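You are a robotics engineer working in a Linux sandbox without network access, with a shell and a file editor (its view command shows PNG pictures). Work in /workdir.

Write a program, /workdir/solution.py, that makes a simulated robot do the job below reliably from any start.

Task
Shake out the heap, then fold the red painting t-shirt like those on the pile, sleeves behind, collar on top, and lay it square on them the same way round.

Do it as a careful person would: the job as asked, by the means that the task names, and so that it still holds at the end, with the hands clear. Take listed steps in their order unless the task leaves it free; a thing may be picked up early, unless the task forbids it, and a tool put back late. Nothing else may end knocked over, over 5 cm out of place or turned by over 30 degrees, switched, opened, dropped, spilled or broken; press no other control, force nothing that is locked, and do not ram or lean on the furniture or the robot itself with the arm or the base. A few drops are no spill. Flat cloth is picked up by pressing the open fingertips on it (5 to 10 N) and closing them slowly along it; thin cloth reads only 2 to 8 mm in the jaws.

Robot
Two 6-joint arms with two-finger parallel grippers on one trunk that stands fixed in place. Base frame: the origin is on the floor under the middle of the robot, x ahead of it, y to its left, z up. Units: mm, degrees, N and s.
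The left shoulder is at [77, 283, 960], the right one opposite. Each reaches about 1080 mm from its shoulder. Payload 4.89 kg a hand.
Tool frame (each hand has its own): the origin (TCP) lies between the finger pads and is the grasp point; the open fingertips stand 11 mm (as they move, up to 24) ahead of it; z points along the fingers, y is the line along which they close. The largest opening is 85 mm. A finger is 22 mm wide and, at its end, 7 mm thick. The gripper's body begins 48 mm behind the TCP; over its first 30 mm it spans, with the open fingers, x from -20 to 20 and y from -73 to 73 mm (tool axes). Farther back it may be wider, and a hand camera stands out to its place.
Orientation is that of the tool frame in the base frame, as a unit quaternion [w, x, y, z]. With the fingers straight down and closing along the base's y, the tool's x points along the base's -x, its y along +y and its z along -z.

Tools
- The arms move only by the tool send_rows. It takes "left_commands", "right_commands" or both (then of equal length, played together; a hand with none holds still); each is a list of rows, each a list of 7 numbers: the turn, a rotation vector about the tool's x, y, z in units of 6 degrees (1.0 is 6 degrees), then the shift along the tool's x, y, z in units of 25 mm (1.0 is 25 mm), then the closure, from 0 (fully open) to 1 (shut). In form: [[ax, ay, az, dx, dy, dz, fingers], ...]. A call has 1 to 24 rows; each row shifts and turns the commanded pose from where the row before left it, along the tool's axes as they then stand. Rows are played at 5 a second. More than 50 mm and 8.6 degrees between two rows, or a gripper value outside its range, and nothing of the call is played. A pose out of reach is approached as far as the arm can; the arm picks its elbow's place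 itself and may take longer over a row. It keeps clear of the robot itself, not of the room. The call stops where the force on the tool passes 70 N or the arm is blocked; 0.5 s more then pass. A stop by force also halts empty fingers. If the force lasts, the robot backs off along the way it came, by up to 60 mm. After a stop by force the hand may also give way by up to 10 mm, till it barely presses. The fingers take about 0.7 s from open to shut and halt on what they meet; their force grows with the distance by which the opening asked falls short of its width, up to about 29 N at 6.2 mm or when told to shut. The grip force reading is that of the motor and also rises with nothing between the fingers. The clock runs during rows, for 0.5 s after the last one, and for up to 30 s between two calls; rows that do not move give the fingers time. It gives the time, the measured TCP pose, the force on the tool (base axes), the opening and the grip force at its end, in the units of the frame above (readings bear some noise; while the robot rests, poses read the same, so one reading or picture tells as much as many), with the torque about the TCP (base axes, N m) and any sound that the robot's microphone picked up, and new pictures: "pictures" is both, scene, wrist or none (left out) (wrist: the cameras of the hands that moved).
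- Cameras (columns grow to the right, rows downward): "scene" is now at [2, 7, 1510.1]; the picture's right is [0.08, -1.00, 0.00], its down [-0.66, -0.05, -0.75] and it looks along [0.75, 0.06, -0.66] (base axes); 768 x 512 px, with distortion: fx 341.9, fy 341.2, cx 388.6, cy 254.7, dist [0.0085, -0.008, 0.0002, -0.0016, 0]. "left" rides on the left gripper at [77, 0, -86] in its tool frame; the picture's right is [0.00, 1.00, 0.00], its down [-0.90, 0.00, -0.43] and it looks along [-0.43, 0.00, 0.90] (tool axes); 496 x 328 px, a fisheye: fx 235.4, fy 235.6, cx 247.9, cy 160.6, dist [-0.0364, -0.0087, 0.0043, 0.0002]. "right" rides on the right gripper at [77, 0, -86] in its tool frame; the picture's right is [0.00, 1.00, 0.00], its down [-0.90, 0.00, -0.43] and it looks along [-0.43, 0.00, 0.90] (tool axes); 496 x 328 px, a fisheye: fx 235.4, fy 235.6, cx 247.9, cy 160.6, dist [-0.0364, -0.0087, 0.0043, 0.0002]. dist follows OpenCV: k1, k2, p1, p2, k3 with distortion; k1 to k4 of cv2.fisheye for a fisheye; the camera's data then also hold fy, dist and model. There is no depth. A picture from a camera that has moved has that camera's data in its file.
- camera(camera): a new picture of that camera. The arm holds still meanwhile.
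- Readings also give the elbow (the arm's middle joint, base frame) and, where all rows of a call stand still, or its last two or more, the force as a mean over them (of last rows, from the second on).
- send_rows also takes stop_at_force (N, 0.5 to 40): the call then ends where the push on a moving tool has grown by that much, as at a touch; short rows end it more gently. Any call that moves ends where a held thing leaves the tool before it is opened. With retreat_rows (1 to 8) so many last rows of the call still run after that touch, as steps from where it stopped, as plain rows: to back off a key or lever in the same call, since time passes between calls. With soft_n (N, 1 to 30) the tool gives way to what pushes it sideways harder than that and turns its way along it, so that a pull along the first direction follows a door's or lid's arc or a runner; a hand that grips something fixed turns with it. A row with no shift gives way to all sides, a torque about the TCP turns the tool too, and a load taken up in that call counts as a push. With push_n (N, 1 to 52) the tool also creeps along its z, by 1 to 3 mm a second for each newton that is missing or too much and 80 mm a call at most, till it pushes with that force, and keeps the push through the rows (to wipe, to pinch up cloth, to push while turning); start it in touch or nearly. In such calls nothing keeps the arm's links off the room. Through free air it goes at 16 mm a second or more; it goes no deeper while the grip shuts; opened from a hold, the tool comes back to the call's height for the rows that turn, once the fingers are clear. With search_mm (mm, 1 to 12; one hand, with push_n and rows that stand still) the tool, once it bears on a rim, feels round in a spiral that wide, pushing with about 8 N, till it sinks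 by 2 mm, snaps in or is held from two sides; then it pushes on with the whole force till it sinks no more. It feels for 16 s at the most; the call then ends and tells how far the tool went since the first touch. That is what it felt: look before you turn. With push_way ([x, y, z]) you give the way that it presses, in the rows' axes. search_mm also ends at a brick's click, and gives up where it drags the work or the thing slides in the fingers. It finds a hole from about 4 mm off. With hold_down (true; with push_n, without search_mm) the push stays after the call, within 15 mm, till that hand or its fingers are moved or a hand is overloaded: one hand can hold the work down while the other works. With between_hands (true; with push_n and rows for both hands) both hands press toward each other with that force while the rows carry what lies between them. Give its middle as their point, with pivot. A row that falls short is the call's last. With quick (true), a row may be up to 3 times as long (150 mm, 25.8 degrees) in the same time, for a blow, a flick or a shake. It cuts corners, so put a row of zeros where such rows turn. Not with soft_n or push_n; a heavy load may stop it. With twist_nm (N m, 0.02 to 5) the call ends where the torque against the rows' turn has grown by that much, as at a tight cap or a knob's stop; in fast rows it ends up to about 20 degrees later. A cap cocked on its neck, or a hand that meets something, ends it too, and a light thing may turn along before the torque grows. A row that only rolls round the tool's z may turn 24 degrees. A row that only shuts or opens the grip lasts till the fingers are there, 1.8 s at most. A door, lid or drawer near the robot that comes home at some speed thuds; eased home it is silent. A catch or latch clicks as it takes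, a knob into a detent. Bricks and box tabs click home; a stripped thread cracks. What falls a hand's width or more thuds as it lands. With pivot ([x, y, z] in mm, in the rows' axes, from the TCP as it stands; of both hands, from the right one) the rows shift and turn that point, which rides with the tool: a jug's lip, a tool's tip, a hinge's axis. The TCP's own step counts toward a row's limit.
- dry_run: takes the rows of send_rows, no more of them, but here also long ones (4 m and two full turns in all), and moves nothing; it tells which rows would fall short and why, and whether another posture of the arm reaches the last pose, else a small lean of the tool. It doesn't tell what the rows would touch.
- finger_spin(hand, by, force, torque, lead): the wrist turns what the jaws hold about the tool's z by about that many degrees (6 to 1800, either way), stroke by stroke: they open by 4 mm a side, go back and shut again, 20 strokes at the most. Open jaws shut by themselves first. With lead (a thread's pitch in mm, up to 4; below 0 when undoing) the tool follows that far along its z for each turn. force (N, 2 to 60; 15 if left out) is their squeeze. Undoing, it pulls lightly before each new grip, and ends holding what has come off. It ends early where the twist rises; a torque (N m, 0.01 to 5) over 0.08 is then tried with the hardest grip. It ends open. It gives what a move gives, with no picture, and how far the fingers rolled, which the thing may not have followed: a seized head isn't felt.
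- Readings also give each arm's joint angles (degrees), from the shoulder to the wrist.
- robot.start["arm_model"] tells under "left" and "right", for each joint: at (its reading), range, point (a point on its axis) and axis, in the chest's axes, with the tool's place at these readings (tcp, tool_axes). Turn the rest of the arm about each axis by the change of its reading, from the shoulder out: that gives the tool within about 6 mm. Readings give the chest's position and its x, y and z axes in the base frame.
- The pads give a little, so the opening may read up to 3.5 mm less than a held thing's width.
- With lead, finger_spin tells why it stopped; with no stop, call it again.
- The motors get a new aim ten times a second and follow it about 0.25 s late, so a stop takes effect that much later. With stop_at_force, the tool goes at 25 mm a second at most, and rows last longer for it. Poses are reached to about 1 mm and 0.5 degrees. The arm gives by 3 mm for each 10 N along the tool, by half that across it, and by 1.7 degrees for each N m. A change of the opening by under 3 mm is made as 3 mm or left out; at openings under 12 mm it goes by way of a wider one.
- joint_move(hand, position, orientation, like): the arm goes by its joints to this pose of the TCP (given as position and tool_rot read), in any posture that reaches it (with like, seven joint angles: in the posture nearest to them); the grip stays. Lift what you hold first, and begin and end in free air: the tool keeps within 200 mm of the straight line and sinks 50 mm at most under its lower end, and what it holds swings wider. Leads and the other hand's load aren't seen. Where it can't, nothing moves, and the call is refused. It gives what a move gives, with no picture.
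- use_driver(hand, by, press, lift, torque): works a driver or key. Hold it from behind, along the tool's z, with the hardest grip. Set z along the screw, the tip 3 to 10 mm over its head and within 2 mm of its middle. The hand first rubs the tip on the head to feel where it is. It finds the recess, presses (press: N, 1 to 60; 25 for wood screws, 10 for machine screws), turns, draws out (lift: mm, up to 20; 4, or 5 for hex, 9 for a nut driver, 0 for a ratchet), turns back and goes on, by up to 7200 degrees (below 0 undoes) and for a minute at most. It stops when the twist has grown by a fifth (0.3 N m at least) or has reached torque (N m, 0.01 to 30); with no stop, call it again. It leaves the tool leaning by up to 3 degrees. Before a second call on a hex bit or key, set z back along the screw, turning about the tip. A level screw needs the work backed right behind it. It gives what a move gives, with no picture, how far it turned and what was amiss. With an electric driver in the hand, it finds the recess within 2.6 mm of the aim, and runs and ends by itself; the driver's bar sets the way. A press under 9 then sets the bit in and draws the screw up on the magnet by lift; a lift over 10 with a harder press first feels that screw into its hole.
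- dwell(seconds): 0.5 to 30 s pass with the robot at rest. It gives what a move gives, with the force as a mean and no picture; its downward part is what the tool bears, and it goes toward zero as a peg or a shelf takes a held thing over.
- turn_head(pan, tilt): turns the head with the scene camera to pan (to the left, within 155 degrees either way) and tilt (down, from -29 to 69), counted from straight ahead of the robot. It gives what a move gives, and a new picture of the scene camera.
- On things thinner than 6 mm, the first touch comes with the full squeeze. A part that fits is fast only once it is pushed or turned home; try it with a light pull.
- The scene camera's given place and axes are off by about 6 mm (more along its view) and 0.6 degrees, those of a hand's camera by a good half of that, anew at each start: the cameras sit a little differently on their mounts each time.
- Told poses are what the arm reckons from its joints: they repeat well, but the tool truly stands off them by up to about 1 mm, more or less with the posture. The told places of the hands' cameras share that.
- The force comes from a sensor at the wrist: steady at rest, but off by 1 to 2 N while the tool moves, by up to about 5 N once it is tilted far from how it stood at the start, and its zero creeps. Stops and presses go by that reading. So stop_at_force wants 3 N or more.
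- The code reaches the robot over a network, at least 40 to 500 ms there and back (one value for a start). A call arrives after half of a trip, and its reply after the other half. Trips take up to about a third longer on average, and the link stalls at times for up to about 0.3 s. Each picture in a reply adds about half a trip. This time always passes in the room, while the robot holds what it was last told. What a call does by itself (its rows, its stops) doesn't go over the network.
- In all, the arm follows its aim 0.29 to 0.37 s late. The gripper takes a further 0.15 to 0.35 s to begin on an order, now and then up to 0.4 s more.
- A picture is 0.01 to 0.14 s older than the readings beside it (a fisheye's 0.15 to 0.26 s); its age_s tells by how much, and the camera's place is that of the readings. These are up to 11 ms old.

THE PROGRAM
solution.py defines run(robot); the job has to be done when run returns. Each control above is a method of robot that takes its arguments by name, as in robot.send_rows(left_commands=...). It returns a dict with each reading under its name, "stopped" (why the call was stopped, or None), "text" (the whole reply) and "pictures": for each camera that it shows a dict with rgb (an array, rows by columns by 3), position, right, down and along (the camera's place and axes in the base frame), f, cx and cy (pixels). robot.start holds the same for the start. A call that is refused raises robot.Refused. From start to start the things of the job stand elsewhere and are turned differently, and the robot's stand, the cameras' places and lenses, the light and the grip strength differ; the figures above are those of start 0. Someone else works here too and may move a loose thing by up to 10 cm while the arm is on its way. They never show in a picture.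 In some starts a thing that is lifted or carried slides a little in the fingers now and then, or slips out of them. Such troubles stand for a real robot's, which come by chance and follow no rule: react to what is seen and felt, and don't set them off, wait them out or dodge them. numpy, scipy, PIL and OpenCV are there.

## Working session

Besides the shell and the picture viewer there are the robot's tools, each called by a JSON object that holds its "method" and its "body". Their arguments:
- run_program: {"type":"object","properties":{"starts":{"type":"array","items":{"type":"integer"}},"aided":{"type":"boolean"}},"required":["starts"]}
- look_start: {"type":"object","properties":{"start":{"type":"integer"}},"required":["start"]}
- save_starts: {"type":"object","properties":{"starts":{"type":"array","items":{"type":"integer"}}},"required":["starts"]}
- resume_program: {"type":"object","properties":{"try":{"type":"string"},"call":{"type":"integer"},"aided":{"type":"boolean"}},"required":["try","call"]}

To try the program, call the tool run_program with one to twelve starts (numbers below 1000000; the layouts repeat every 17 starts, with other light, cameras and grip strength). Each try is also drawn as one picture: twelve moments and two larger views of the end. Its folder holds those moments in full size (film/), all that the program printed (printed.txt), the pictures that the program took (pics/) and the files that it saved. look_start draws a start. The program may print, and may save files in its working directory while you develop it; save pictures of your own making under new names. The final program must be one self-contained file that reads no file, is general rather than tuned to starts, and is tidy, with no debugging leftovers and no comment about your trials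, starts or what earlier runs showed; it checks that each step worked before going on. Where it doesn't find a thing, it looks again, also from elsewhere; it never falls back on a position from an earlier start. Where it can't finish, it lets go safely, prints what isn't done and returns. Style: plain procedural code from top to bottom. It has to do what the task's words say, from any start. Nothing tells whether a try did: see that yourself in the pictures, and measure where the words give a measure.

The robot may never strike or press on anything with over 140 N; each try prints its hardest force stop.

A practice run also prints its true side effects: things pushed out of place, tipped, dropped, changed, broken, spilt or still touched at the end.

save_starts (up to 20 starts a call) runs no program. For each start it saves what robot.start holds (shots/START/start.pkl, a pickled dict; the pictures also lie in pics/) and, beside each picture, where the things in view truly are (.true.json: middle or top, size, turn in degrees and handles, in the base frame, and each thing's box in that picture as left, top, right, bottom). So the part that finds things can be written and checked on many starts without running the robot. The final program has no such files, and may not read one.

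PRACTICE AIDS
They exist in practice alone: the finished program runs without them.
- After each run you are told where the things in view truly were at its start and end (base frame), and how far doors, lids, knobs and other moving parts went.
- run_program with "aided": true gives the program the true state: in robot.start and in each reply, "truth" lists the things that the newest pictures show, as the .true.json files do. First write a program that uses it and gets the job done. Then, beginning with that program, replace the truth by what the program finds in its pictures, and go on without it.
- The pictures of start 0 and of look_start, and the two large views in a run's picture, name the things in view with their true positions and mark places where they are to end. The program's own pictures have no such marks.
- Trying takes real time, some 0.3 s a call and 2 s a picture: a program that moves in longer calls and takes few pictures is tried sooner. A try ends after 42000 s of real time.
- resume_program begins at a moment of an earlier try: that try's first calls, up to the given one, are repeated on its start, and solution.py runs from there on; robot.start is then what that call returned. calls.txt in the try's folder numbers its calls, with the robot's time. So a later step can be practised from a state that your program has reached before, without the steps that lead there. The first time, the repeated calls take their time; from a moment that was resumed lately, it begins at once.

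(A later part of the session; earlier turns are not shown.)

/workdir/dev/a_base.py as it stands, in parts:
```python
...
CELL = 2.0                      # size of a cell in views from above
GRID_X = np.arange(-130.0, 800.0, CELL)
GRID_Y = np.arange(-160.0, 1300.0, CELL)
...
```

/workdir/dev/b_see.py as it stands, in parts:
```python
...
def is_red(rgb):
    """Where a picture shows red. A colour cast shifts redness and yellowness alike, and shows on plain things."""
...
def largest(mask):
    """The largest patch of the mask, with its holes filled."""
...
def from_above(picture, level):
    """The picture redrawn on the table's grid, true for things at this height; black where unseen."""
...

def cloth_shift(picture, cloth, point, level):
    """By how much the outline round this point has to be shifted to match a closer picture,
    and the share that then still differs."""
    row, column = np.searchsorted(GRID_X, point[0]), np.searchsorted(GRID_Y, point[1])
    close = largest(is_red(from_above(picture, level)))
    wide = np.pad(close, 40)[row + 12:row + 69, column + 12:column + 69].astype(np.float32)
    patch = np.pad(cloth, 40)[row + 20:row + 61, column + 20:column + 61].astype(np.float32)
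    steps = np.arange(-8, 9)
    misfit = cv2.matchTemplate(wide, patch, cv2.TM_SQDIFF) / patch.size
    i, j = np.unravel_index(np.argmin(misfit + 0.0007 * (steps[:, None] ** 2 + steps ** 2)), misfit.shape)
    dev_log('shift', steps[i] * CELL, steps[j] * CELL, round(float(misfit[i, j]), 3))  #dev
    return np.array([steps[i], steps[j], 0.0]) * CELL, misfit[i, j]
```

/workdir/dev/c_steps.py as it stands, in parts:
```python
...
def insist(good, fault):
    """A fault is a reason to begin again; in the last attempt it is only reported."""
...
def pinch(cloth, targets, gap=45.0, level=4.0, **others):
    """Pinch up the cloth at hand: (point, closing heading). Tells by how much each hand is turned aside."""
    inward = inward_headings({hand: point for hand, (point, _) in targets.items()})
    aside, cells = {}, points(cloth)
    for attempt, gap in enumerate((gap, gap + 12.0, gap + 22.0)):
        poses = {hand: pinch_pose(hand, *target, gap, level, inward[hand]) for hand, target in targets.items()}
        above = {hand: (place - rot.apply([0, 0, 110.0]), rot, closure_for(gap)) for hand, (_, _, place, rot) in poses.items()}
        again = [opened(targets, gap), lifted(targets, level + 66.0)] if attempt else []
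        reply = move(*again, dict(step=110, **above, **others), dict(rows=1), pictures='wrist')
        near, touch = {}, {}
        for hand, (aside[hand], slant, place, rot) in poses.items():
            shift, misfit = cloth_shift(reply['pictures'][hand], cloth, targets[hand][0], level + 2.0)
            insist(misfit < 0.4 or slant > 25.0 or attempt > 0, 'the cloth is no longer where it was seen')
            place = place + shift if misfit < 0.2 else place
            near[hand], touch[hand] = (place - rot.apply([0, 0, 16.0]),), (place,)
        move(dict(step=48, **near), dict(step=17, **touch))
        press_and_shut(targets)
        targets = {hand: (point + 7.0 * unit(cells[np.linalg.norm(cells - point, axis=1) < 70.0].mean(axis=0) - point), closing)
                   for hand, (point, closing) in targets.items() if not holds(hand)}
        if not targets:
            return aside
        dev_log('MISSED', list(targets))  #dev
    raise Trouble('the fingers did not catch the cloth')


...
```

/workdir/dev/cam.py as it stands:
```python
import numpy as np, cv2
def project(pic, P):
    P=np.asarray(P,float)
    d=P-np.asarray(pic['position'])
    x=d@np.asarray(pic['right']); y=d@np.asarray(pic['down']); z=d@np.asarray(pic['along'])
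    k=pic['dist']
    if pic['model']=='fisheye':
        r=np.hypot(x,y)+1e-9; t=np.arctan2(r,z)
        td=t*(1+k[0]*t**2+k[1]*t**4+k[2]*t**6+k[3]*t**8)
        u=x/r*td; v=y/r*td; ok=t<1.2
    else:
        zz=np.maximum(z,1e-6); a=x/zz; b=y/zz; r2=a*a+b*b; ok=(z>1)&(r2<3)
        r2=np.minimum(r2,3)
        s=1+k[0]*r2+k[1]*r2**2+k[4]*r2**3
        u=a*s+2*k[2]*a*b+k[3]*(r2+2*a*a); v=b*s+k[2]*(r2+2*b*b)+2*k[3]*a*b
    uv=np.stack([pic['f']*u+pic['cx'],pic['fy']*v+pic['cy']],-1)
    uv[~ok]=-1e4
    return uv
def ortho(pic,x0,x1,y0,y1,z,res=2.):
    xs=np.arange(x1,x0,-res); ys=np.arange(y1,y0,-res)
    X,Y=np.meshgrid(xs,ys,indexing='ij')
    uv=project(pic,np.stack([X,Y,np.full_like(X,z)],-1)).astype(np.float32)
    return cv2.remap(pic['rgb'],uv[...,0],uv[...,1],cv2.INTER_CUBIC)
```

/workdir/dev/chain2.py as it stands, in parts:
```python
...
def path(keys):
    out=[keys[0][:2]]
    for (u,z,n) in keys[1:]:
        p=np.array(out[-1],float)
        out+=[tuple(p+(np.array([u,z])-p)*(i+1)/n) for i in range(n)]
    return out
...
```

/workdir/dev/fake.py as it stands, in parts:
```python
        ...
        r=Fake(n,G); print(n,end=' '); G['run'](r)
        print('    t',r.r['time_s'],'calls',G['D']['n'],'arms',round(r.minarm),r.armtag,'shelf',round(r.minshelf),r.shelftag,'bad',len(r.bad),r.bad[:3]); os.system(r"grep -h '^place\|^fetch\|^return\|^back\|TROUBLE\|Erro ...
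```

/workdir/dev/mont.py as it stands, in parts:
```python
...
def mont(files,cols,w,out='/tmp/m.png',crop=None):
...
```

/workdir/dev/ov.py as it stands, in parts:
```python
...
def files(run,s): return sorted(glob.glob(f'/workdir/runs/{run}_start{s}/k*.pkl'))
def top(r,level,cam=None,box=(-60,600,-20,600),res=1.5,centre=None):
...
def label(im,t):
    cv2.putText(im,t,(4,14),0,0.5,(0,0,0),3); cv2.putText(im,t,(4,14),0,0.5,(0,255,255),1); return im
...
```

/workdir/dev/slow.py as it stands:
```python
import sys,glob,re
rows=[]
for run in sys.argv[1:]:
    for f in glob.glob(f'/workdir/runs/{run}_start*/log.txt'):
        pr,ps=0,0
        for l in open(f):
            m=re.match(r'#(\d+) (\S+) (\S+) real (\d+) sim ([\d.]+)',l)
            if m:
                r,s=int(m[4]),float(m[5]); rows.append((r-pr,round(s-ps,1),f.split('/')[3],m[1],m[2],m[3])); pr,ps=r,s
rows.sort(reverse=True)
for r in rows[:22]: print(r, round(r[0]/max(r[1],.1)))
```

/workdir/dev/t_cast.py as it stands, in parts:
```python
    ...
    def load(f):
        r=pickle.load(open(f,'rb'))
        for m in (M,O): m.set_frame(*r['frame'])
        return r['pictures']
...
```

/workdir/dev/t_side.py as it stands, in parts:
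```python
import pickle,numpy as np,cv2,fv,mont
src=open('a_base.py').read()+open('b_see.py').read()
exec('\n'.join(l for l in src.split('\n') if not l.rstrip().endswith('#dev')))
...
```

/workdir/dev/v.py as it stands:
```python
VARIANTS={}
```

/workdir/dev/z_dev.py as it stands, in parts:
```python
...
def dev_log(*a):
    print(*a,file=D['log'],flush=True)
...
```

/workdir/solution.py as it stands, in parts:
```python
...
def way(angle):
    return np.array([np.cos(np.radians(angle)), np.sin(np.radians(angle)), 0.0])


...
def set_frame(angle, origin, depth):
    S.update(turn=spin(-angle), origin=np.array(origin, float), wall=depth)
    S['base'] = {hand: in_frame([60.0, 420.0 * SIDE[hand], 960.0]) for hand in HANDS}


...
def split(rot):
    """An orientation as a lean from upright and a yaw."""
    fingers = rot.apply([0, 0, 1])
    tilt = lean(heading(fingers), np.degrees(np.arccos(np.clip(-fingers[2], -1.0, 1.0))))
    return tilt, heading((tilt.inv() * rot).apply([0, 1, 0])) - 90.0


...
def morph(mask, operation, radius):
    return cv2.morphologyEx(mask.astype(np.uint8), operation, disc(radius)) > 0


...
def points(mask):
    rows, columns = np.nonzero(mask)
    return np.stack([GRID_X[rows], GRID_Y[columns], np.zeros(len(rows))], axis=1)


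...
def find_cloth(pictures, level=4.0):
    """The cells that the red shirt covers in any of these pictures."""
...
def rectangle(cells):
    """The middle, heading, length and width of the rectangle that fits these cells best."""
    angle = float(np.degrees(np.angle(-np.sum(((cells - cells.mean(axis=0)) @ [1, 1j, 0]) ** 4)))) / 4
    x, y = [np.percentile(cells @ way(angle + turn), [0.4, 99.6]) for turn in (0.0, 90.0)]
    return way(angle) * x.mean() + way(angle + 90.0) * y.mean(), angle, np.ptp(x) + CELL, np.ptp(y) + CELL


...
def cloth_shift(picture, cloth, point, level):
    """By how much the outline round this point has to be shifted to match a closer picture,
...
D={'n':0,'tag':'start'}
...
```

View /tmp/m.png

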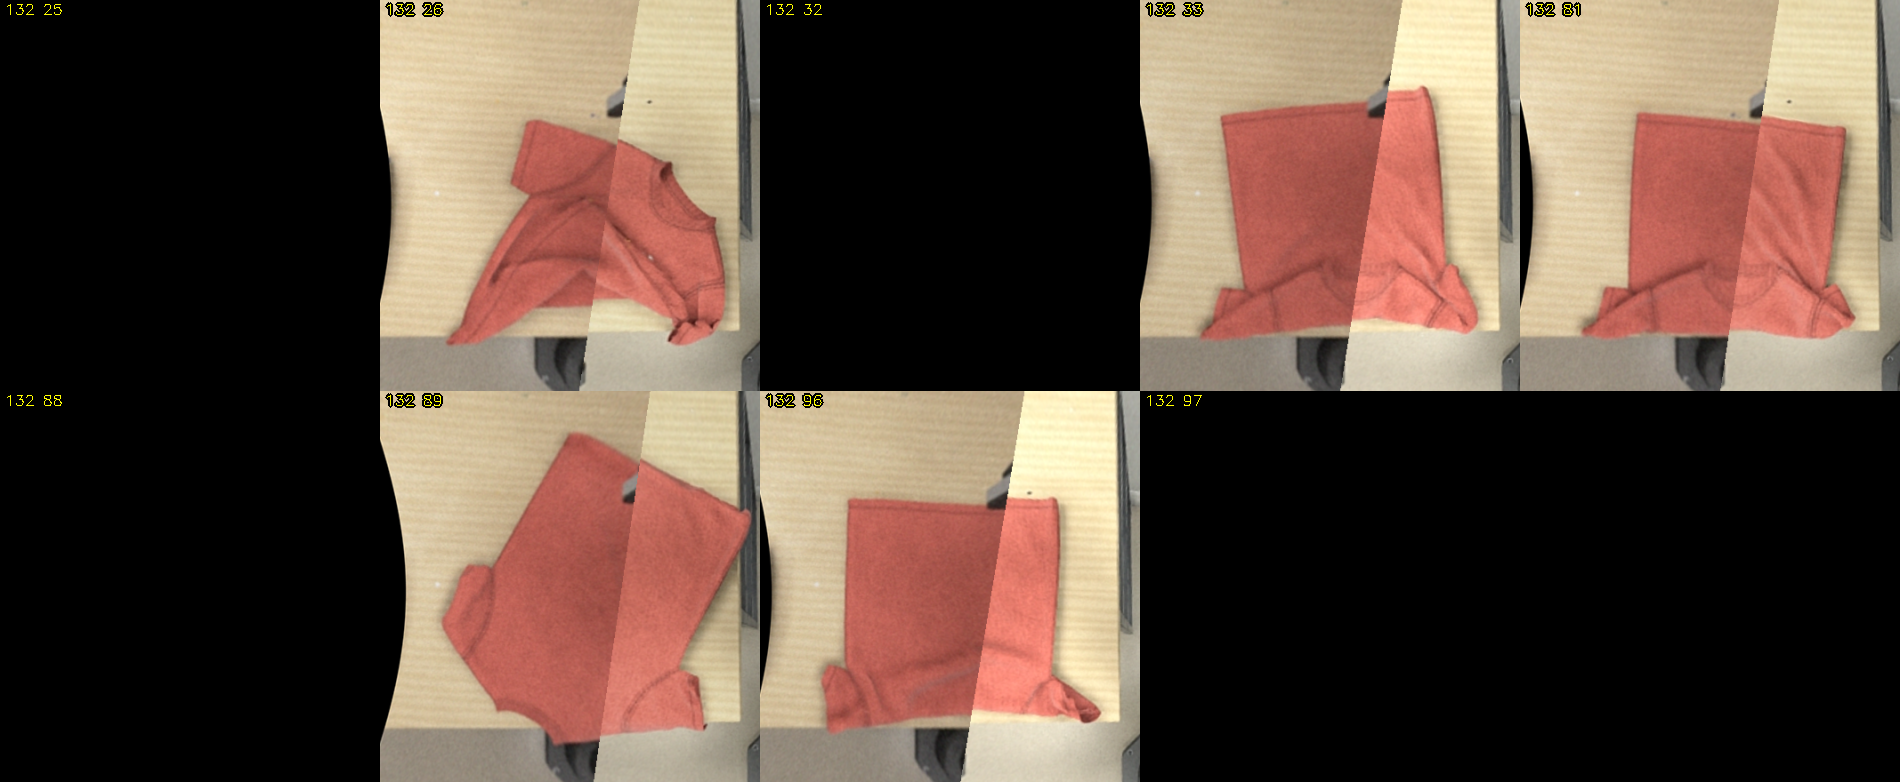

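```bash
cd /workdir/runs; for d in 015_* 020_*; do s=${d##*start}; echo "$d L$((s%17)) $(grep -E '^place' $d/log.txt | tail -1 | sed 's/np.float64//; s/array//' | cut -c1-70) | $(grep -E '^shape flat' $d/log.txt | tail -1|cut -c11-) | $(grep -E '^shape strip' $d/log.txt | tail -1|cut -c12-) | $(grep -E '^back' $d/log.txt | tail -1) | $(grep -E '^shape packet' $d/log.txt | head -1|cut -c13-)"; done; grep -vE "^#|^ +[LR] " 020_start149/log.txt | tail -52 | cut -c1-150
```

```text
015_start102 L0 place ((122.208330689985), ([ 70., 320.,   0.]), -16.0) |  [ 66. 318.] -15.9 len 469  |  [ 75. 326.] -16.7 len 465  |  |  [326. 249.] -15.3 len 254 
015_start103 L1 place ((132.21537808502364), ([150., 270.,   0.]), -8.0) |  [139. 262.] -7.0 len 477  |  [163. 257.] -4.9 len 470  |  |  [414. 230.] 6.7 len 249 
015_start104 L2 place ((87.75895186996793), ([110., 270.,   0.]), -4.0) |  [100. 270.] -3.8 len 470  |  [107. 269.] -3.0 len 471  |  |  [360. 252.] -0.4 len 250 
015_start105 L3 place ((95.60971653197724), ([110., 260.,   0.]), 0.0) |  [ 82. 263.] -0.4 len 473  |  |  | 
015_start106 L4 place ((94.91038479566828), ([140., 260.,   0.]), 0.0) |  [135. 247.] 1.2 len 464  |  [155. 256.] 0.7 len 469  |  |  [409. 261.] 1.3 len 220 
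015_start108 L6 place ((392.66161278810756), ([ 20., 230.,   0.]), -4.0) |  [  4. 232.] -4.2 len 464  |  [  7. 239.] -6.6 len 471  |  |  [263. 206.] -2.3 len 244 
015_start109 L7 place ((88.23298901343493), ([130., 270.,   0.]), -8.0) |  [124. 270.] -8.6 len 468  |  [129. 274.] -8.8 len 468  |  |  [388. 229.] -4.3 len 242 
015_start111 L9 place ((119.22024018623765), ([160., 260.,   0.]), 0.0) |  [156. 264.] -0.8 len 465  |  [160. 272.] -2.0 len 466  |  |  [408. 270.] -2.1 len 238 
015_start112 L10 place ((182.5792268006485), ([ 20., 260.,   0.]), -8.0) |  [ -1. 255.] -7.3 len 483  |  [ 24. 255.] -6.4 len 481  |  |  [287. 228.] -6.9 len 263 
015_start113 L11 place ((279.6484524059357), ([ 40., 290.,   0.]), -12.0) |  [ 32. 280.] -11.4 len 470  |  [ 42. 280.] -9.9 len 469  |  |  [293. 217.] -1.2 len 242 
015_start115 L13  |  |  |  | 
015_start117 L15 place ((107.53077509254169), ([140., 270.,   0.]), -8.0) |  [133. 261.] -6.7 len 468  |  |  | 
020_start120 L1 place ((129.4799049511564), ([170., 270.,   0.]), -8.0) |  [155. 262.] -7.1 len 479  |  [170. 261.] -5.5 len 477  |  |  [440. 233.] -3.3 len 258 
020_start122 L3 place ((94.87111894592645), ([110., 260.,   0.]), 0.0) |  [102. 259.] 0.0 len 480  |  [109. 259.] 1.4 len 477  |  |  [367. 270.] 1.0 len 252 
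020_start123 L4 place ((92.21031519605032), ([150., 260.,   0.]), 0.0) |  [139. 248.] 1.2 len 470  |  [143. 254.] 1.1 len 471  |  |  [406. 249.] 5.5 len 240 
020_start124 L5 place ((90.72526635515182), ([160., 270.,   0.]), -8.0) |  [146. 262.] -7.0 len 483  |  [151. 267.] -8.2 len 481  |  |  [425. 228.] -7.4 len 266 
020_start127 L8 place ((240.5519340366891), ([200., 260.,   0.]), 0.0) |  [198. 262.] -0.5 len 471  |  [205. 272.] -1.5 len 478  |  |  [471. 266.] -1.8 len 247 
020_start129 L10 place ((159.77138416153812), ([ 10., 270.,   0.]), -8.0) |  [  6. 279.] -9.6 len 462  |  [ 10. 291.] -9.4 len 465  |  | 
020_start131 L12 place ((146.12298781431423), ([150., 290.,   0.]), -12.0) |  [142. 290.] -11.9 len 468  |  [150. 295.] -12.6 len 471  |  |  [401. 228.] -6.6 len 249 
020_start132 L13 place ((1198.8357047197303), ([ 20., 350.,   0.]), -28.0) |  [  0. 345.] -28.3 len 475  |  |  | 
020_start133 L14 place ((138.22891268451275), ([140., 260.,   0.]), -8.0) |  [131. 255.] -7.8 len 469  |  [139. 261.] -8.5 len 470  |  |  [399. 218.] -6.1 len 254 
020_start134 L15 place ((107.02829607607032), ([130., 270.,   0.]), -8.0) |  [125. 282.] -9.7 len 475  |  [134. 287.] -9.8 len 477  |  |  [409. 217.] -1.9 len 257 
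020_start135 L16 place ((299.7958741700862), ([190., 350.,   0.]), -20.0) |  [177. 347.] -19.0 len 470  |  [182. 346.] -18.3 len 473  |  |  [434. 260.] -15.9 len 250 
020_start149 L13 place ((1184.2663770550248), ([ 20., 350.,   0.]), -28.0) |  [  3. 321.] -23.8 len 462  |  [  9. 320.] -23.8 len 467  |  |  [257. 222.] -24.4 len 251 
pose right [37. 63.] aside, lean (0.0, 0)
shift -4.0 -6.0 0.01
shift -2.0 2.0 0.026
hem [356. 428.   0.] [365.  77.   0.] 351 1.02
spots 0
place (np.float64(1184.2663770550248), array([ 20., 350.,   0.]), -28.0)
pose left [343. 407.] aside, lean (0.0, 0)
pose right [351.  96.] aside, lean (-30.0, 39)
shift 2.0 0.0 0.016
shift -2.0 2.0 0.072
spots 0 area 164292.0
shape flat [  3. 321.] -23.8 len 462 
pose left [45. 98.] aside, lean (0.0, 0)
shift -2.0 6.0 0.008
lay left [ 88. 226.] fingers [-0.23 -0.52 -0.82]
pose left [303.  18.] aside, lean (0.0, 0)
shift 0.0 6.0 0.016
lay left [379.  83.] fingers [-0.2  -0.46 -0.87]
pose left [199. 448.] aside, lean (0.0, 0)
shift 0.0 -2.0 0.006
lay left [123. 306.] fingers [ 0.23  0.52 -0.82]
pose left [436. 300.] aside, lean (0.0, 0)
shift 4.0 -2.0 0.014
lay left [430. 198.] fingers [ 0.23  0.52 -0.82]
shape strip [  9. 320.] -23.8 len 467 
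pose left [ 76. 389.] aside, lean (0.0, 9)
pose right [  8. 226.] aside, lean (0.0, 9)
shift -4.0 -8.0 0.011
shift -8.0 2.0 0.024
lay left [461. 212.] fingers [ 0.02 -0.16 -0.99]
lay right [379.  57.] fingers [ 0.45  0.44 -0.77]
shape packet [257. 222.] -24.4 len 251 
out [7. 4.] fill 0.97
pile [211. 689.   0.] -7.318534189296798 [223. 202.] [0.044, 0.021, 0.014, 0.017] 0.95
fetch: along -235 across 407 turn 17
fetch: shift 0 goal (array([105.89439121, 290.36838608,   0.        ]), -24.395046633449653)
pile [ 99. 300.   0.] -28.462057851481802 [223. 202.] [0.042, 0.022, 0.014, 0.017] 0.94
fetch: along -176 across 6 turn -4
pose left [312. 282.] aside, lean (0.0, 9)
pose right [250. 139.] aside, lean (0.0, 21)
shift -2.0 -6.0 0.015
shift -4.0 -14.0 0.052
lay left [ 56. 410.] fingers [-0.08 -0.16 -0.98]
lay right [-19. 257.] fingers [ 0.08  0.16 -0.98]
final off -0 5 turn 4 size 244 x 213 fill 0.96 green 0
shape packet [-11. 355.] -24.3 len 246 
out [6. 5.] fill 0.98
return: off [113. 389.   0.] turn 21
return: off [ 3. -7.  0.] turn -3
final off -0 5 turn 4 size 244 x 212 fill 0.96 green 0
shape packet [ 86. 701.] -0.0 len 246 
out [4. 6.] fill 0.98
```

```bash
cd /workdir/dev; cat > t_mis.py <<'E'
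import sys,pickle,cv2,glob,re,numpy as np
from multiprocessing import Pool
sys.path.insert(0,'/workdir'); sys.path.insert(0,'/workdir/dev')
import solution as M
class L:
    def write(s,x): pass
    def flush(s): pass
M.D['log']=L()
def one(d):
    out=[]; files={int(f.split('/k')[-1][:3]):f for f in glob.glob(d+'/k*.pkl')}
    poses=[]; cloth=None; lev=4
    for l in open(d+'/log.txt'):
        m=re.match(r'pose (\w+) \[ *(\S+) +(\S+?) *\] aside, lean \((\S+), (\d+)',l)
        if m: poses.append((m[1],np.array([float(m[2]),float(m[3]),0]),int(m[5]))); continue
        if l.startswith('TROUBLE'): poses=[]
        m=re.match(r'#(\d+) (\w+)',l)
        if not m or int(m[1]) not in files: continue
        r=pickle.load(open(files[int(m[1])],'rb')); M.set_frame(*r['frame']); P=r['pictures']; tag=m[2]
        if poses and cloth is not None:
            level={'half':8,'draw':12}.get(tag,5)
            for hand,pt,sl in poses:
                sh,mis=M.cloth_shift(P[hand],cloth,pt,level+2)
                out.append((files[int(m[1])],hand,tag,sl,float(mis),sh[:2].tolist(),pt[:2].tolist()))
            poses=[]
        elif tag not in('start','fetch','return','fin','laid','clear') and 'left' in P:
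            both=tag not in('heap','half') and 'right' in P
            try: cloth=M.find_cloth([P[h] for h in M.HANDS] if both else [P['left']],{'heap':10,'half':16}.get(tag,4 if tag in('rope','diag','sleeves','flat') else 8))
            except M.Trouble: pass
    return out
if __name__=='__main__':
    with Pool(2) as P: R=sum(P.map(one,sorted(sum([glob.glob(f'/workdir/runs/{r}_*') for r in sys.argv[1:]],[]))),[])
    pickle.dump(R,open('/tmp/mis.pkl','wb'))
    for t in sorted({r[2] for r in R}):
        a=[r[4] for r in R if r[2]==t]; print(t,len(a),np.percentile(a,[50,90,100]).round(3))
    for r in sorted(R,key=lambda r:-r[4])[:10]: print(r[0][14:],r[1:4],round(r[4],2),r[5:])
E
python3 t_mis.py 014 015 020
```

```text
diag 54 [0.03  0.08  0.237]
draw 38 [0.018 0.04  0.049]
flat 10 [0.021 0.085 0.091]
half 40 [0.02  0.036 0.057]
heap 31 [0.02  0.069 0.121]
hemL 21 [0.011 0.036 0.059]
hemR 21 [0.017 0.032 0.038]
rope 54 [0.061 0.245 0.36 ]
sleeveL 20 [0.012 0.02  0.029]
sleeveR 21 [0.019 0.061 0.098]
sleeves 60 [0.017 0.033 0.084]
020_start122/k021_rope.pkl ('right', 'rope', 0) 0.36 ([16.0, 16.0], [29.0, 29.0])
020_start132/k045_rope.pkl ('right', 'rope', 0) 0.29 ([16.0, 12.0], [47.0, 36.0])
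015_start112/k019_rope.pkl ('right', 'rope', 0) 0.27 ([8.0, 16.0], [28.0, 29.0])
020_start132/k068_rope.pkl ('right', 'rope', 0) 0.26 ([16.0, 12.0], [41.0, 32.0])
020_start124/k019_rope.pkl ('right', 'rope', 0) 0.25 ([6.0, 16.0], [30.0, 29.0])
020_start135/k019_rope.pkl ('right', 'rope', 0) 0.25 ([12.0, 16.0], [29.0, 28.0])
020_start127/k026_diag.pkl ('right', 'diag', 0) 0.24 ([2.0, 16.0], [157.0, 29.0])
015_start108/k021_rope.pkl ('right', 'rope', 0) 0.23 ([12.0, 14.0], [26.0, 31.0])
020_start129/k114_rope.pkl ('right', 'rope', 0) 0.22 ([12.0, 12.0], [68.0, 34.0])
020_start123/k028_rope.pkl ('right', 'rope', 0) 0.22 ([12.0, 16.0], [32.0, 37.0])
```

```bash
cd /workdir/dev; python3 - <<'E'
s=open('b_see.py').read()
old=s[s.index('def cloth_shift('):]
new='''def cloth_shift(picture, cloth, point, level):
    """By how much the outline round this point has to be shifted to match a closer picture,
    and the share of the point's surroundings that the cloth covers in that picture."""
    row, column = np.searchsorted(GRID_X, point[0]), np.searchsorted(GRID_Y, point[1])
    red = is_red(from_above(picture, level))
    wide = np.pad(red | largest(red), 40)[row + 12:row + 69, column + 12:column + 69].astype(np.float32)
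    patch = np.pad(cloth, 40)[row + 20:row + 61, column + 20:column + 61].astype(np.float32)
    steps = np.arange(-8, 9)
    misfit = cv2.matchTemplate(wide, patch, cv2.TM_SQDIFF) / patch.size
    i, j = np.unravel_index(np.argmin(misfit + 0.0007 * (steps[:, None] ** 2 + steps ** 2)), misfit.shape)
    dev_log('shift', steps[i] * CELL, steps[j] * CELL, round(float(misfit[i, j]), 3), round(float(wide[10:47, 10:47].mean()), 2))  #dev
    return np.array([steps[i], steps[j], 0.0]) * CELL * (misfit[i, j] < 0.2), wide[10:47, 10:47].mean()


'''
s=s.replace(old,new)
open('b_see.py','w').write(s)
s=open('c_steps.py').read()
old='''            shift, misfit = cloth_shift(reply['pictures'][hand], cloth, targets[hand][0], level + 2.0)
            insist(misfit < 0.4 or slant > 25.0 or attempt > 0, 'the cloth is no longer where it was seen')
            place = place + shift if misfit < 0.2 else place
            near[hand], touch[hand] = (place - rot.apply([0, 0, 16.0]),), (place,)
'''
new='''            shift, covered = cloth_shift(reply['pictures'][hand], cloth, targets[hand][0], level + 2.0)
            insist(covered > 0.03 or slant > 25.0, 'the cloth is no longer where it was seen')
            near[hand], touch[hand] = (place + shift - rot.apply([0, 0, 16.0]),), (place + shift,)
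'''
assert old in s
s=s.replace(old,new)
open('c_steps.py','w').write(s)
s=open('t_mis.py').read()
s=s.replace("[50,90,100]","[0,10,50]").replace("key=lambda r:-r[4]","key=lambda r:r[4]")
open('t_mis.py','w').write(s)
E
./mk.sh a_base.py b_see.py c_steps.py z_dev.py v.py; python3 t_mis.py 014 015 020
cat > /tmp/t.py <<'E'
import sys,pickle,cv2,numpy as np
sys.path.insert(0,'/workdir/dev')
import ov,mont
R=sorted(pickle.load(open('/tmp/mis.pkl','rb')),key=lambda r:r[4])[:12]; ims=[]
for f,hand,tag,sl,v,sh,pt in R:
    r=pickle.load(open(f,'rb')); box=(pt[0]-80,pt[0]+160,pt[1]-80,pt[1]+160)
    a=np.ascontiguousarray(ov.top(r,7.,hand,box,0.75)[:,:,::-1]); c=(int(160/.75),int(160/.75))
    cv2.circle(a,c,4,(0,255,0),-1); cv2.circle(a,(int(c[0]-sh[1]/.75),int(c[1]-sh[0]/.75)),4,(255,0,0),1)
    ims.append(ov.label(a,f[14:-4]+' %.2f'%v))
mont.mont(ims,6,320)
E
python3 /tmp/t.py
```

```text
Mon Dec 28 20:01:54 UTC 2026
diag 54 [0.243 0.386 0.599]
draw 38 [0.607 0.638 0.717]
flat 10 [0.576 0.647 0.741]
half 40 [0.564 0.64  0.717]
heap 31 [0.406 0.685 0.774]
hemL 21 [0.47  0.519 0.562]
hemR 21 [0.478 0.525 0.588]
rope 54 [0.204 0.342 0.531]
sleeveL 20 [0.56  0.622 0.714]
sleeveR 21 [0.565 0.587 0.66 ]
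sleeves 60 [0.391 0.481 0.608]
020_start122/k021_rope.pkl ('right', 'rope', 0) 0.2 ([0.0, 0.0], [29.0, 29.0])
020_start133/k026_diag.pkl ('right', 'diag', 0) 0.24 ([6.0, 16.0], [132.0, 45.0])
020_start127/k026_diag.pkl ('right', 'diag', 0) 0.26 ([0.0, 0.0], [157.0, 29.0])
020_start135/k019_rope.pkl ('right', 'rope', 0) 0.29 ([0.0, 0.0], [29.0, 28.0])
020_start123/k028_rope.pkl ('right', 'rope', 0) 0.3 ([0.0, 0.0], [32.0, 37.0])
020_start120/k019_rope.pkl ('right', 'rope', 0) 0.32 ([16.0, 16.0], [30.0, 31.0])
020_start133/k019_rope.pkl ('right', 'rope', 0) 0.33 ([8.0, 16.0], [29.0, 28.0])
020_start132/k068_rope.pkl ('right', 'rope', 0) 0.34 ([0.0, 0.0], [41.0, 32.0])
020_start120/k026_diag.pkl ('right', 'diag', 0) 0.35 ([0.0, 0.0], [81.0, 52.0])
020_start122/k028_diag.pkl ('right', 'diag', 0) 0.35 ([14.0, 8.0], [49.0, 63.0])
```

View /tmp/m.png

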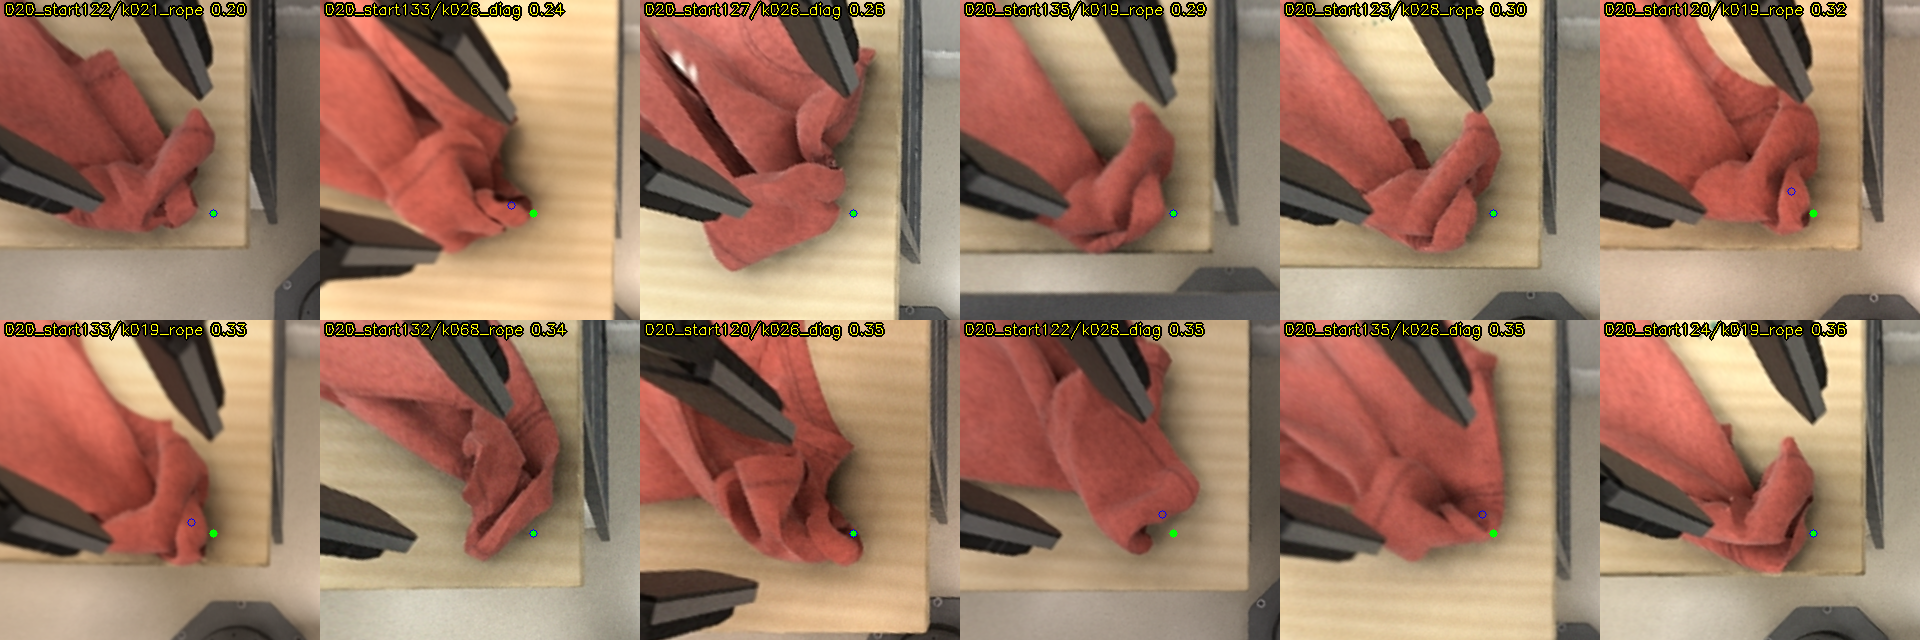

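```bash
cd /workdir/runs; grep -c MISSED 020_*/log.txt | tr '\n' ' '; echo; for d in 020_*; do echo "$d $(grep -E '^(rope|hem|MISSED|NOT|spots)' $d/log.txt | sed -E 's/\[[^]]*\]//g; s/area.*//' | tr -s ' ' | tr '\n' '|' | cut -c1-170)"; done; grep -h -A3 "MISSED" 020_*/log.txt | cut -c1-140 | head -20; python3 /workdir/dev/slow.py 020 2>&1 | tail -12
```

```text
020_start120/log.txt:0 020_start122/log.txt:0 020_start123/log.txt:0 020_start124/log.txt:0 020_start127/log.txt:0 020_start129/log.txt:0 020_start131/log.txt:0 020_start132/log.txt:0 020_start133/log.txt:0 020_start134/log.txt:0 020_start135/log.txt:0 020_start149/log.txt:0 
020_start120 rope 516|hem 250 0.73|hem 352 0.96|spots 0|spots 0 |
020_start122 rope 518|hem 247 0.74|hem 345 0.95|spots 0|spots 0 |
020_start123 rope 505|hem 248 0.7|hem 349 0.99|spots 0|spots 0 |
020_start124 rope 509|hem 252 0.76|hem 353 0.97|spots 0|spots 0 |
020_start127 rope 488|hem 244 0.72|hem 346 1.0|spots 0|spots 0 |
020_start129 rope 492|hem 240 0.72|hem 343 1.0|spots 0|spots 0 |rope 502|hem 329 0.7|hem 384 0.91|hem 245 0.75|hem 340 1.01|spots 8|rope 544|hem 168 0.69|hem 346 1.01|spots 0|
020_start131 rope 502|hem 245 0.73|hem 347 0.98|spots 0|spots 0 |
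020_start132 rope 515|hem 245 0.73|hem 340 1.03|spots 0|rope 496|hem 246 0.75|hem 346 1.02|spots 8|rope 537|hem 243 0.76|hem 340 1.03|spots 0|spots 0 |NOT FLAT|hem 341 1.03|spots 0|
020_start133 rope 506|hem 245 0.68|hem 352 1.02|spots 0|spots 0 |
020_start134 rope 503|hem 253 0.73|hem 314 0.97|spots 0|spots 0 |NOT FLAT|hem 356 1.02|spots 0|spots 0 |
020_start135 rope 502|hem 245 0.72|hem 351 1.01|spots 0|spots 0 |
020_start149 rope 498|hem 253 0.78|hem 351 1.02|spots 0|spots 0 |
(225, 3.5, '020_start149', '24', 'diag', 'send13') 64
(218, 3.6, '020_start120', '31', 'sleeves', 'send13') 61
(215, 3.4, '020_start127', '24', 'diag', 'send13') 63
(214, 3.7, '020_start132', '25', 'diag', 'send13') 58
(214, 3.6, '020_start133', '24', 'diag', 'send13') 59
(213, 5.3, '020_start132', '26', 'diag', 'send12') 40
(213, 3.4, '020_start120', '12', 'heap', 'send1P') 63
(208, 3.7, '020_start123', '26', 'rope', 'send13') 56
(207, 3.7, '020_start123', '40', 'sleeves', 'send13') 56
(203, 3.0, '020_start149', '12', 'heap', 'send1P') 68
(202, 3.6, '020_start134', '17', 'rope', 'send13') 56
(197, 3.7, '020_start132', '66', 'rope', 'send14') 53
```

```bash
cd /workdir/dev; cat > /tmp/t.py <<'E'
import sys,pickle,cv2,numpy as np
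sys.path.insert(0,'/workdir/dev')
import ov,mont
R=sorted(pickle.load(open('/tmp/mis.pkl','rb')),key=lambda r:-r[3])[:6]; ims=[]
for f,hand,tag,sl,v,sh,pt in R:
    r=pickle.load(open(f,'rb')); box=(pt[0]-120,pt[0]+120,pt[1]-120,pt[1]+120)
    a=np.ascontiguousarray(ov.top(r,7.,hand,box,0.75)[:,:,::-1]); c=(int(120/.75),int(120/.75))
    cv2.circle(a,c,4,(0,255,0),-1); cv2.circle(a,(int(c[0]-sh[1]/.75),int(c[1]-sh[0]/.75)),4,(255,0,0),1)
    ims.append(ov.label(a,f[14:-4]+' %d %s'%(sl,sh)))
mont.mont(ims,6,320)
E
python3 /tmp/t.py; grep -A3 "shape flat" ../runs/020_start134/log.txt | cut -c1-170
```

```text
shape flat [120. 245.] -4.6 len 471 
     L [97, 141, 187, 220, 222, 224, 223, 218, 212, 211, 181, 179, 179, 178, 176, 173, 173, 172, 170, 168, 167, 154, 153] 
     R [-107, -166, -193, -202, -200, -200, -198, -195, -194, -182, -176, -177, -177, -177, -178, -176, -175, -171, -170, -168, -162, -157, -147]
NOT FLAT
--
shape flat [125. 282.] -9.7 len 475 
     L [112, 162, 205, 205, 204, 202, 204, 204, 205, 178, 177, 177, 178, 179, 179, 180, 181, 181, 182, 182, 170, 172, 174] 
     R [-133, -170, -209, -220, -228, -223, -222, -222, -221, -216, -184, -183, -182, -181, -180, -179, -177, -176, -176, -176, -177, -175, -178]
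pose left [217.  60.] aside, lean (0.0, 0)
```

View /tmp/m.png

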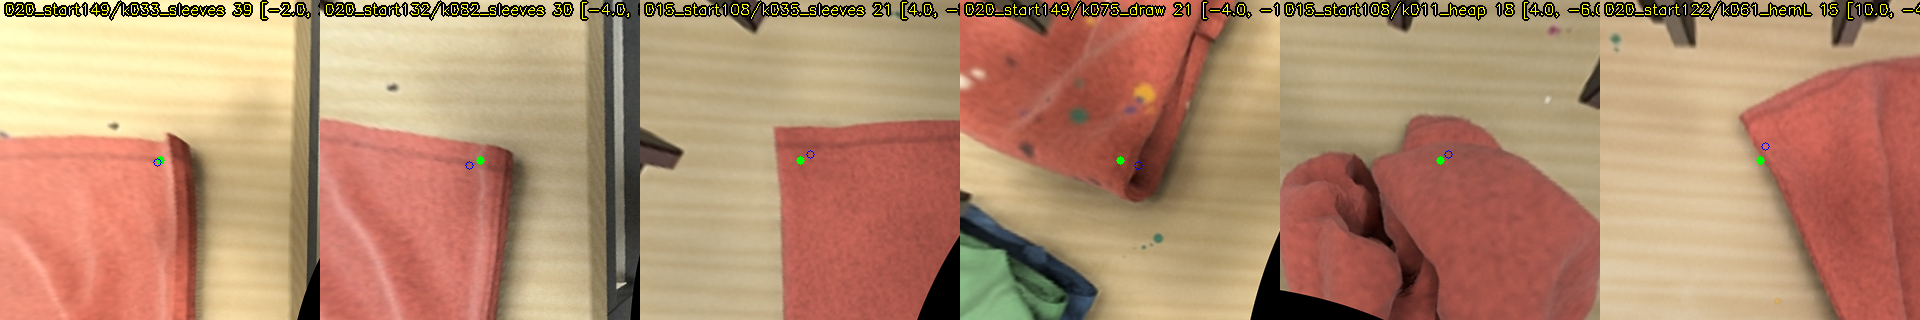

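```bash
cd /workdir/runs/020_start127; ls . film pics | head -60 | tr '\n' ' '; echo; tail -5 printed.txt; ls k08*
```

```text
.: calls.txt film film.png k001_start.pkl k003_start.pkl k008_start.pkl k009_heap.pkl k010_heap.pkl k018_rope.pkl k019_rope.pkl k025_diag.pkl k026_diag.pkl k032_sleeves.pkl k033_sleeves.pkl k040_flat.pkl k041_sleeveR.pkl k046_sleeveR.pkl k047_hemR.pkl k052_hemR.pkl k053_sleeveL.pkl k058_sleeveL.pkl k059_hemL.pkl k064_hemL.pkl k065_half.pkl k070_half.pkl k071_fetch.pkl k075_fetch.pkl k076_draw.pkl k082_laid.pkl k083_fin.pkl k087_return.pkl k088_fin.pkl log.txt pics printed.txt solution.py  film: 00_0s.png 01_11s.png 02_30s.png 03_51s.png 04_70s.png 05_89s.png 06_102s.png 07_122s.png 08_146s.png 09_175s.png 10_202s.png 11_214s.png  pics: 000_left.json 000_left.png 000_right.json 000_right.png 000_scene.json 000_scene.png 001_scene.json 
final off -2 3 turn 5 size 238 x 206 fill 0.97 green 0
final off -2 3 turn 5 size 239 x 206 fill 0.97 green 0
The red t-shirt lies folded on the pile.
k082_laid.pkl
k083_fin.pkl
k087_return.pkl
k088_fin.pkl
```

View /workdir/runs/020_start127/film.png

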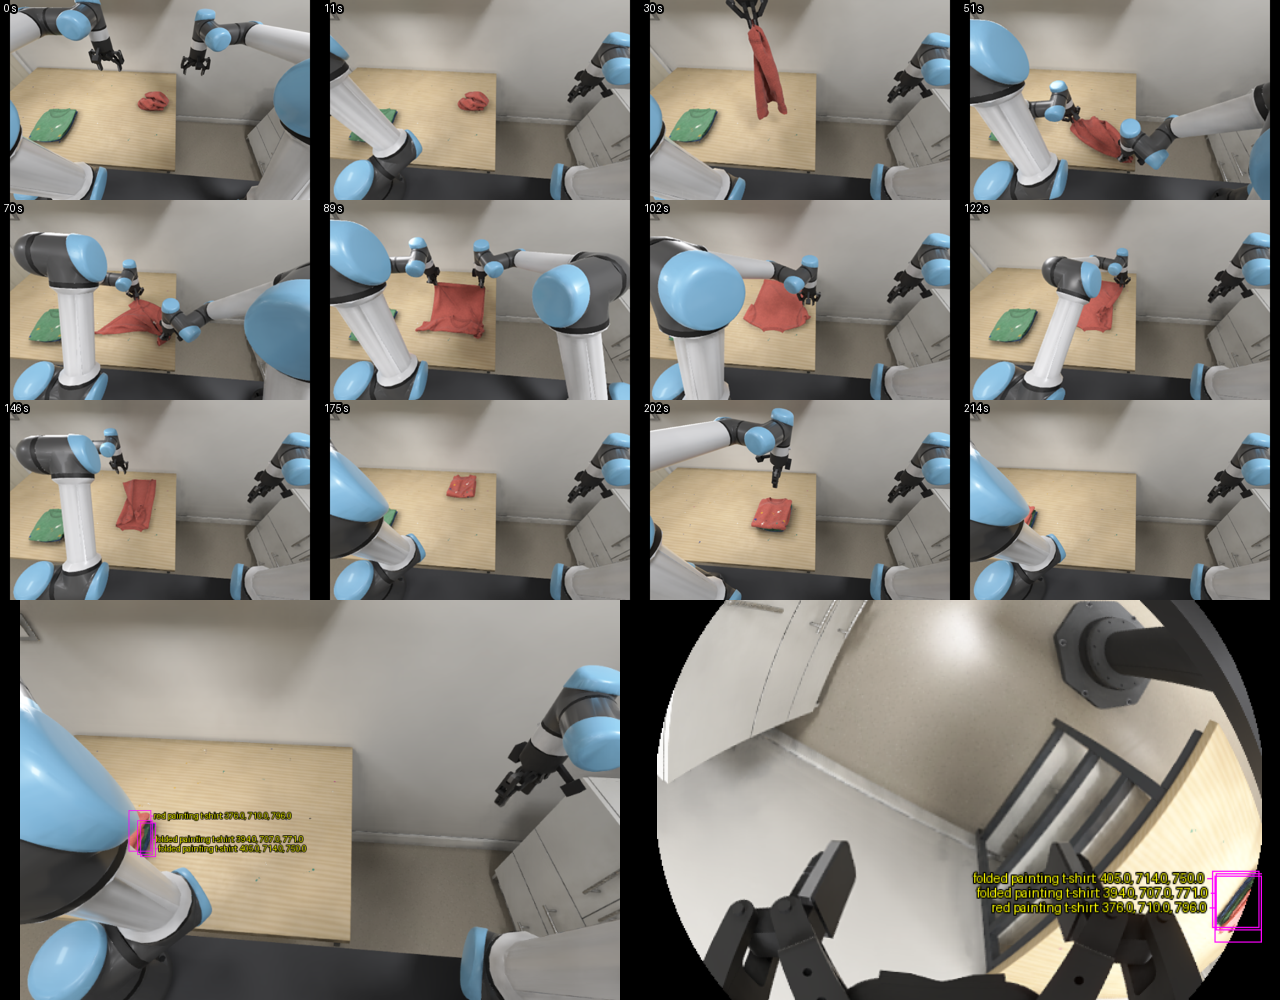

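```bash
cd /workdir/dev; cat > fin.py <<'E'
# fin.py RUN start:x,y,yaw ...   overlays the true pile outline on the last picture of the left camera
import sys,json,glob,cv2,numpy as np,mont
sys.path.insert(0,'/workdir')
import solution as M
run=sys.argv[1]; ims=[]
for a in sys.argv[2:]:
    s,v=a.split(':'); x,y,yaw=map(float,v.split(',')); yaw+=90
    f=sorted(glob.glob(f'/workdir/runs/{run}_start{s}/pics/*_left.json'))[-1]
    p=json.load(open(f)); p['rgb']=cv2.imread(f[:-4]+'png')[:,:,::-1].copy(); p.setdefault('f',p.get('fx'))
    M.set_frame(yaw,np.array([x,y,738.])-M.way(yaw)*300-M.way(yaw+90)*300,1e4)
    v=M.from_above(p,50.); c=M.largest(M.morph(M.is_red(v),cv2.MORPH_CLOSE,4.)); P=M.points(c)-[300,300,0]
    m,an,l,w=M.rectangle(P)
    ext=[P[:,0].min()+122-1,P[:,0].max()-122+1,P[:,1].max()-107.5+1,P[:,1].min()+107.5-1]
    t='%s out near %.0f far %.0f L %.0f R %.0f'%(s,-ext[0],ext[1],ext[2],-ext[3]); print(t,'| middle',m[:2].round(),'turn %.1f size %.0f x %.0f'%(an,l,w))
    i0,j0=np.searchsorted(M.GRID_X,300),np.searchsorted(M.GRID_Y,300)
    im=cv2.resize(v[i0-85:i0+86,j0-85:j0+86][::-1,::-1,::-1],(684,684),interpolation=cv2.INTER_CUBIC)
    for g,col in ((0,(0,255,0)),(25,(255,0,0))): cv2.rectangle(im,(int(342-2*(107.5+g)),int(342-2*(122+g))),(int(342+2*(107.5+g)),int(342+2*(122+g))),col,1)
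    cv2.putText(im,t,(6,26),0,0.9,(0,0,0),2); ims.append(im)
mont.mont(ims,5,390)
E
python3 fin.py 020 120:507,709,-73 122:872,419,-118 123:408,596,-85 124:472,554,-61 127:394,707,-81 131:430,560,-87 133:416,510,-82 134:552,649,-75 135:392,754,-115 149:698,849,-92
```

```text
120 out near 5 far 13 L 22 R -0 | middle [ 1. 10.] turn 0.3 size 252 x 230
122 out near 9 far 9 L 12 R 6 | middle [-1.  4.] turn -2.6 size 248 x 223
123 out near 7 far 3 L 4 R 12 | middle [-2.  0.] turn -2.7 size 240 x 221
124 out near 19 far 17 L 14 R 10 | middle [-5.  2.] turn 0.3 size 268 x 230
127 out near 9 far 5 L 4 R -0 | middle [-6.  2.] turn 2.8 size 246 x 212
131 out near 7 far 1 L 14 R 4 | middle [-2.  6.] turn -2.0 size 241 x 227
133 out near 11 far 9 L -0 R 8 | middle [-2. -0.] turn -2.6 size 250 x 216
134 out near 23 far 5 L 8 R 6 | middle [-9.  0.] turn -2.4 size 261 x 217
135 out near 9 far 5 L 8 R 12 | middle [-1.  1.] turn -1.8 size 247 x 227
149 out near 5 far 13 L 18 R -10 | middle [ 1. 11.] turn 2.0 size 251 x 216
```

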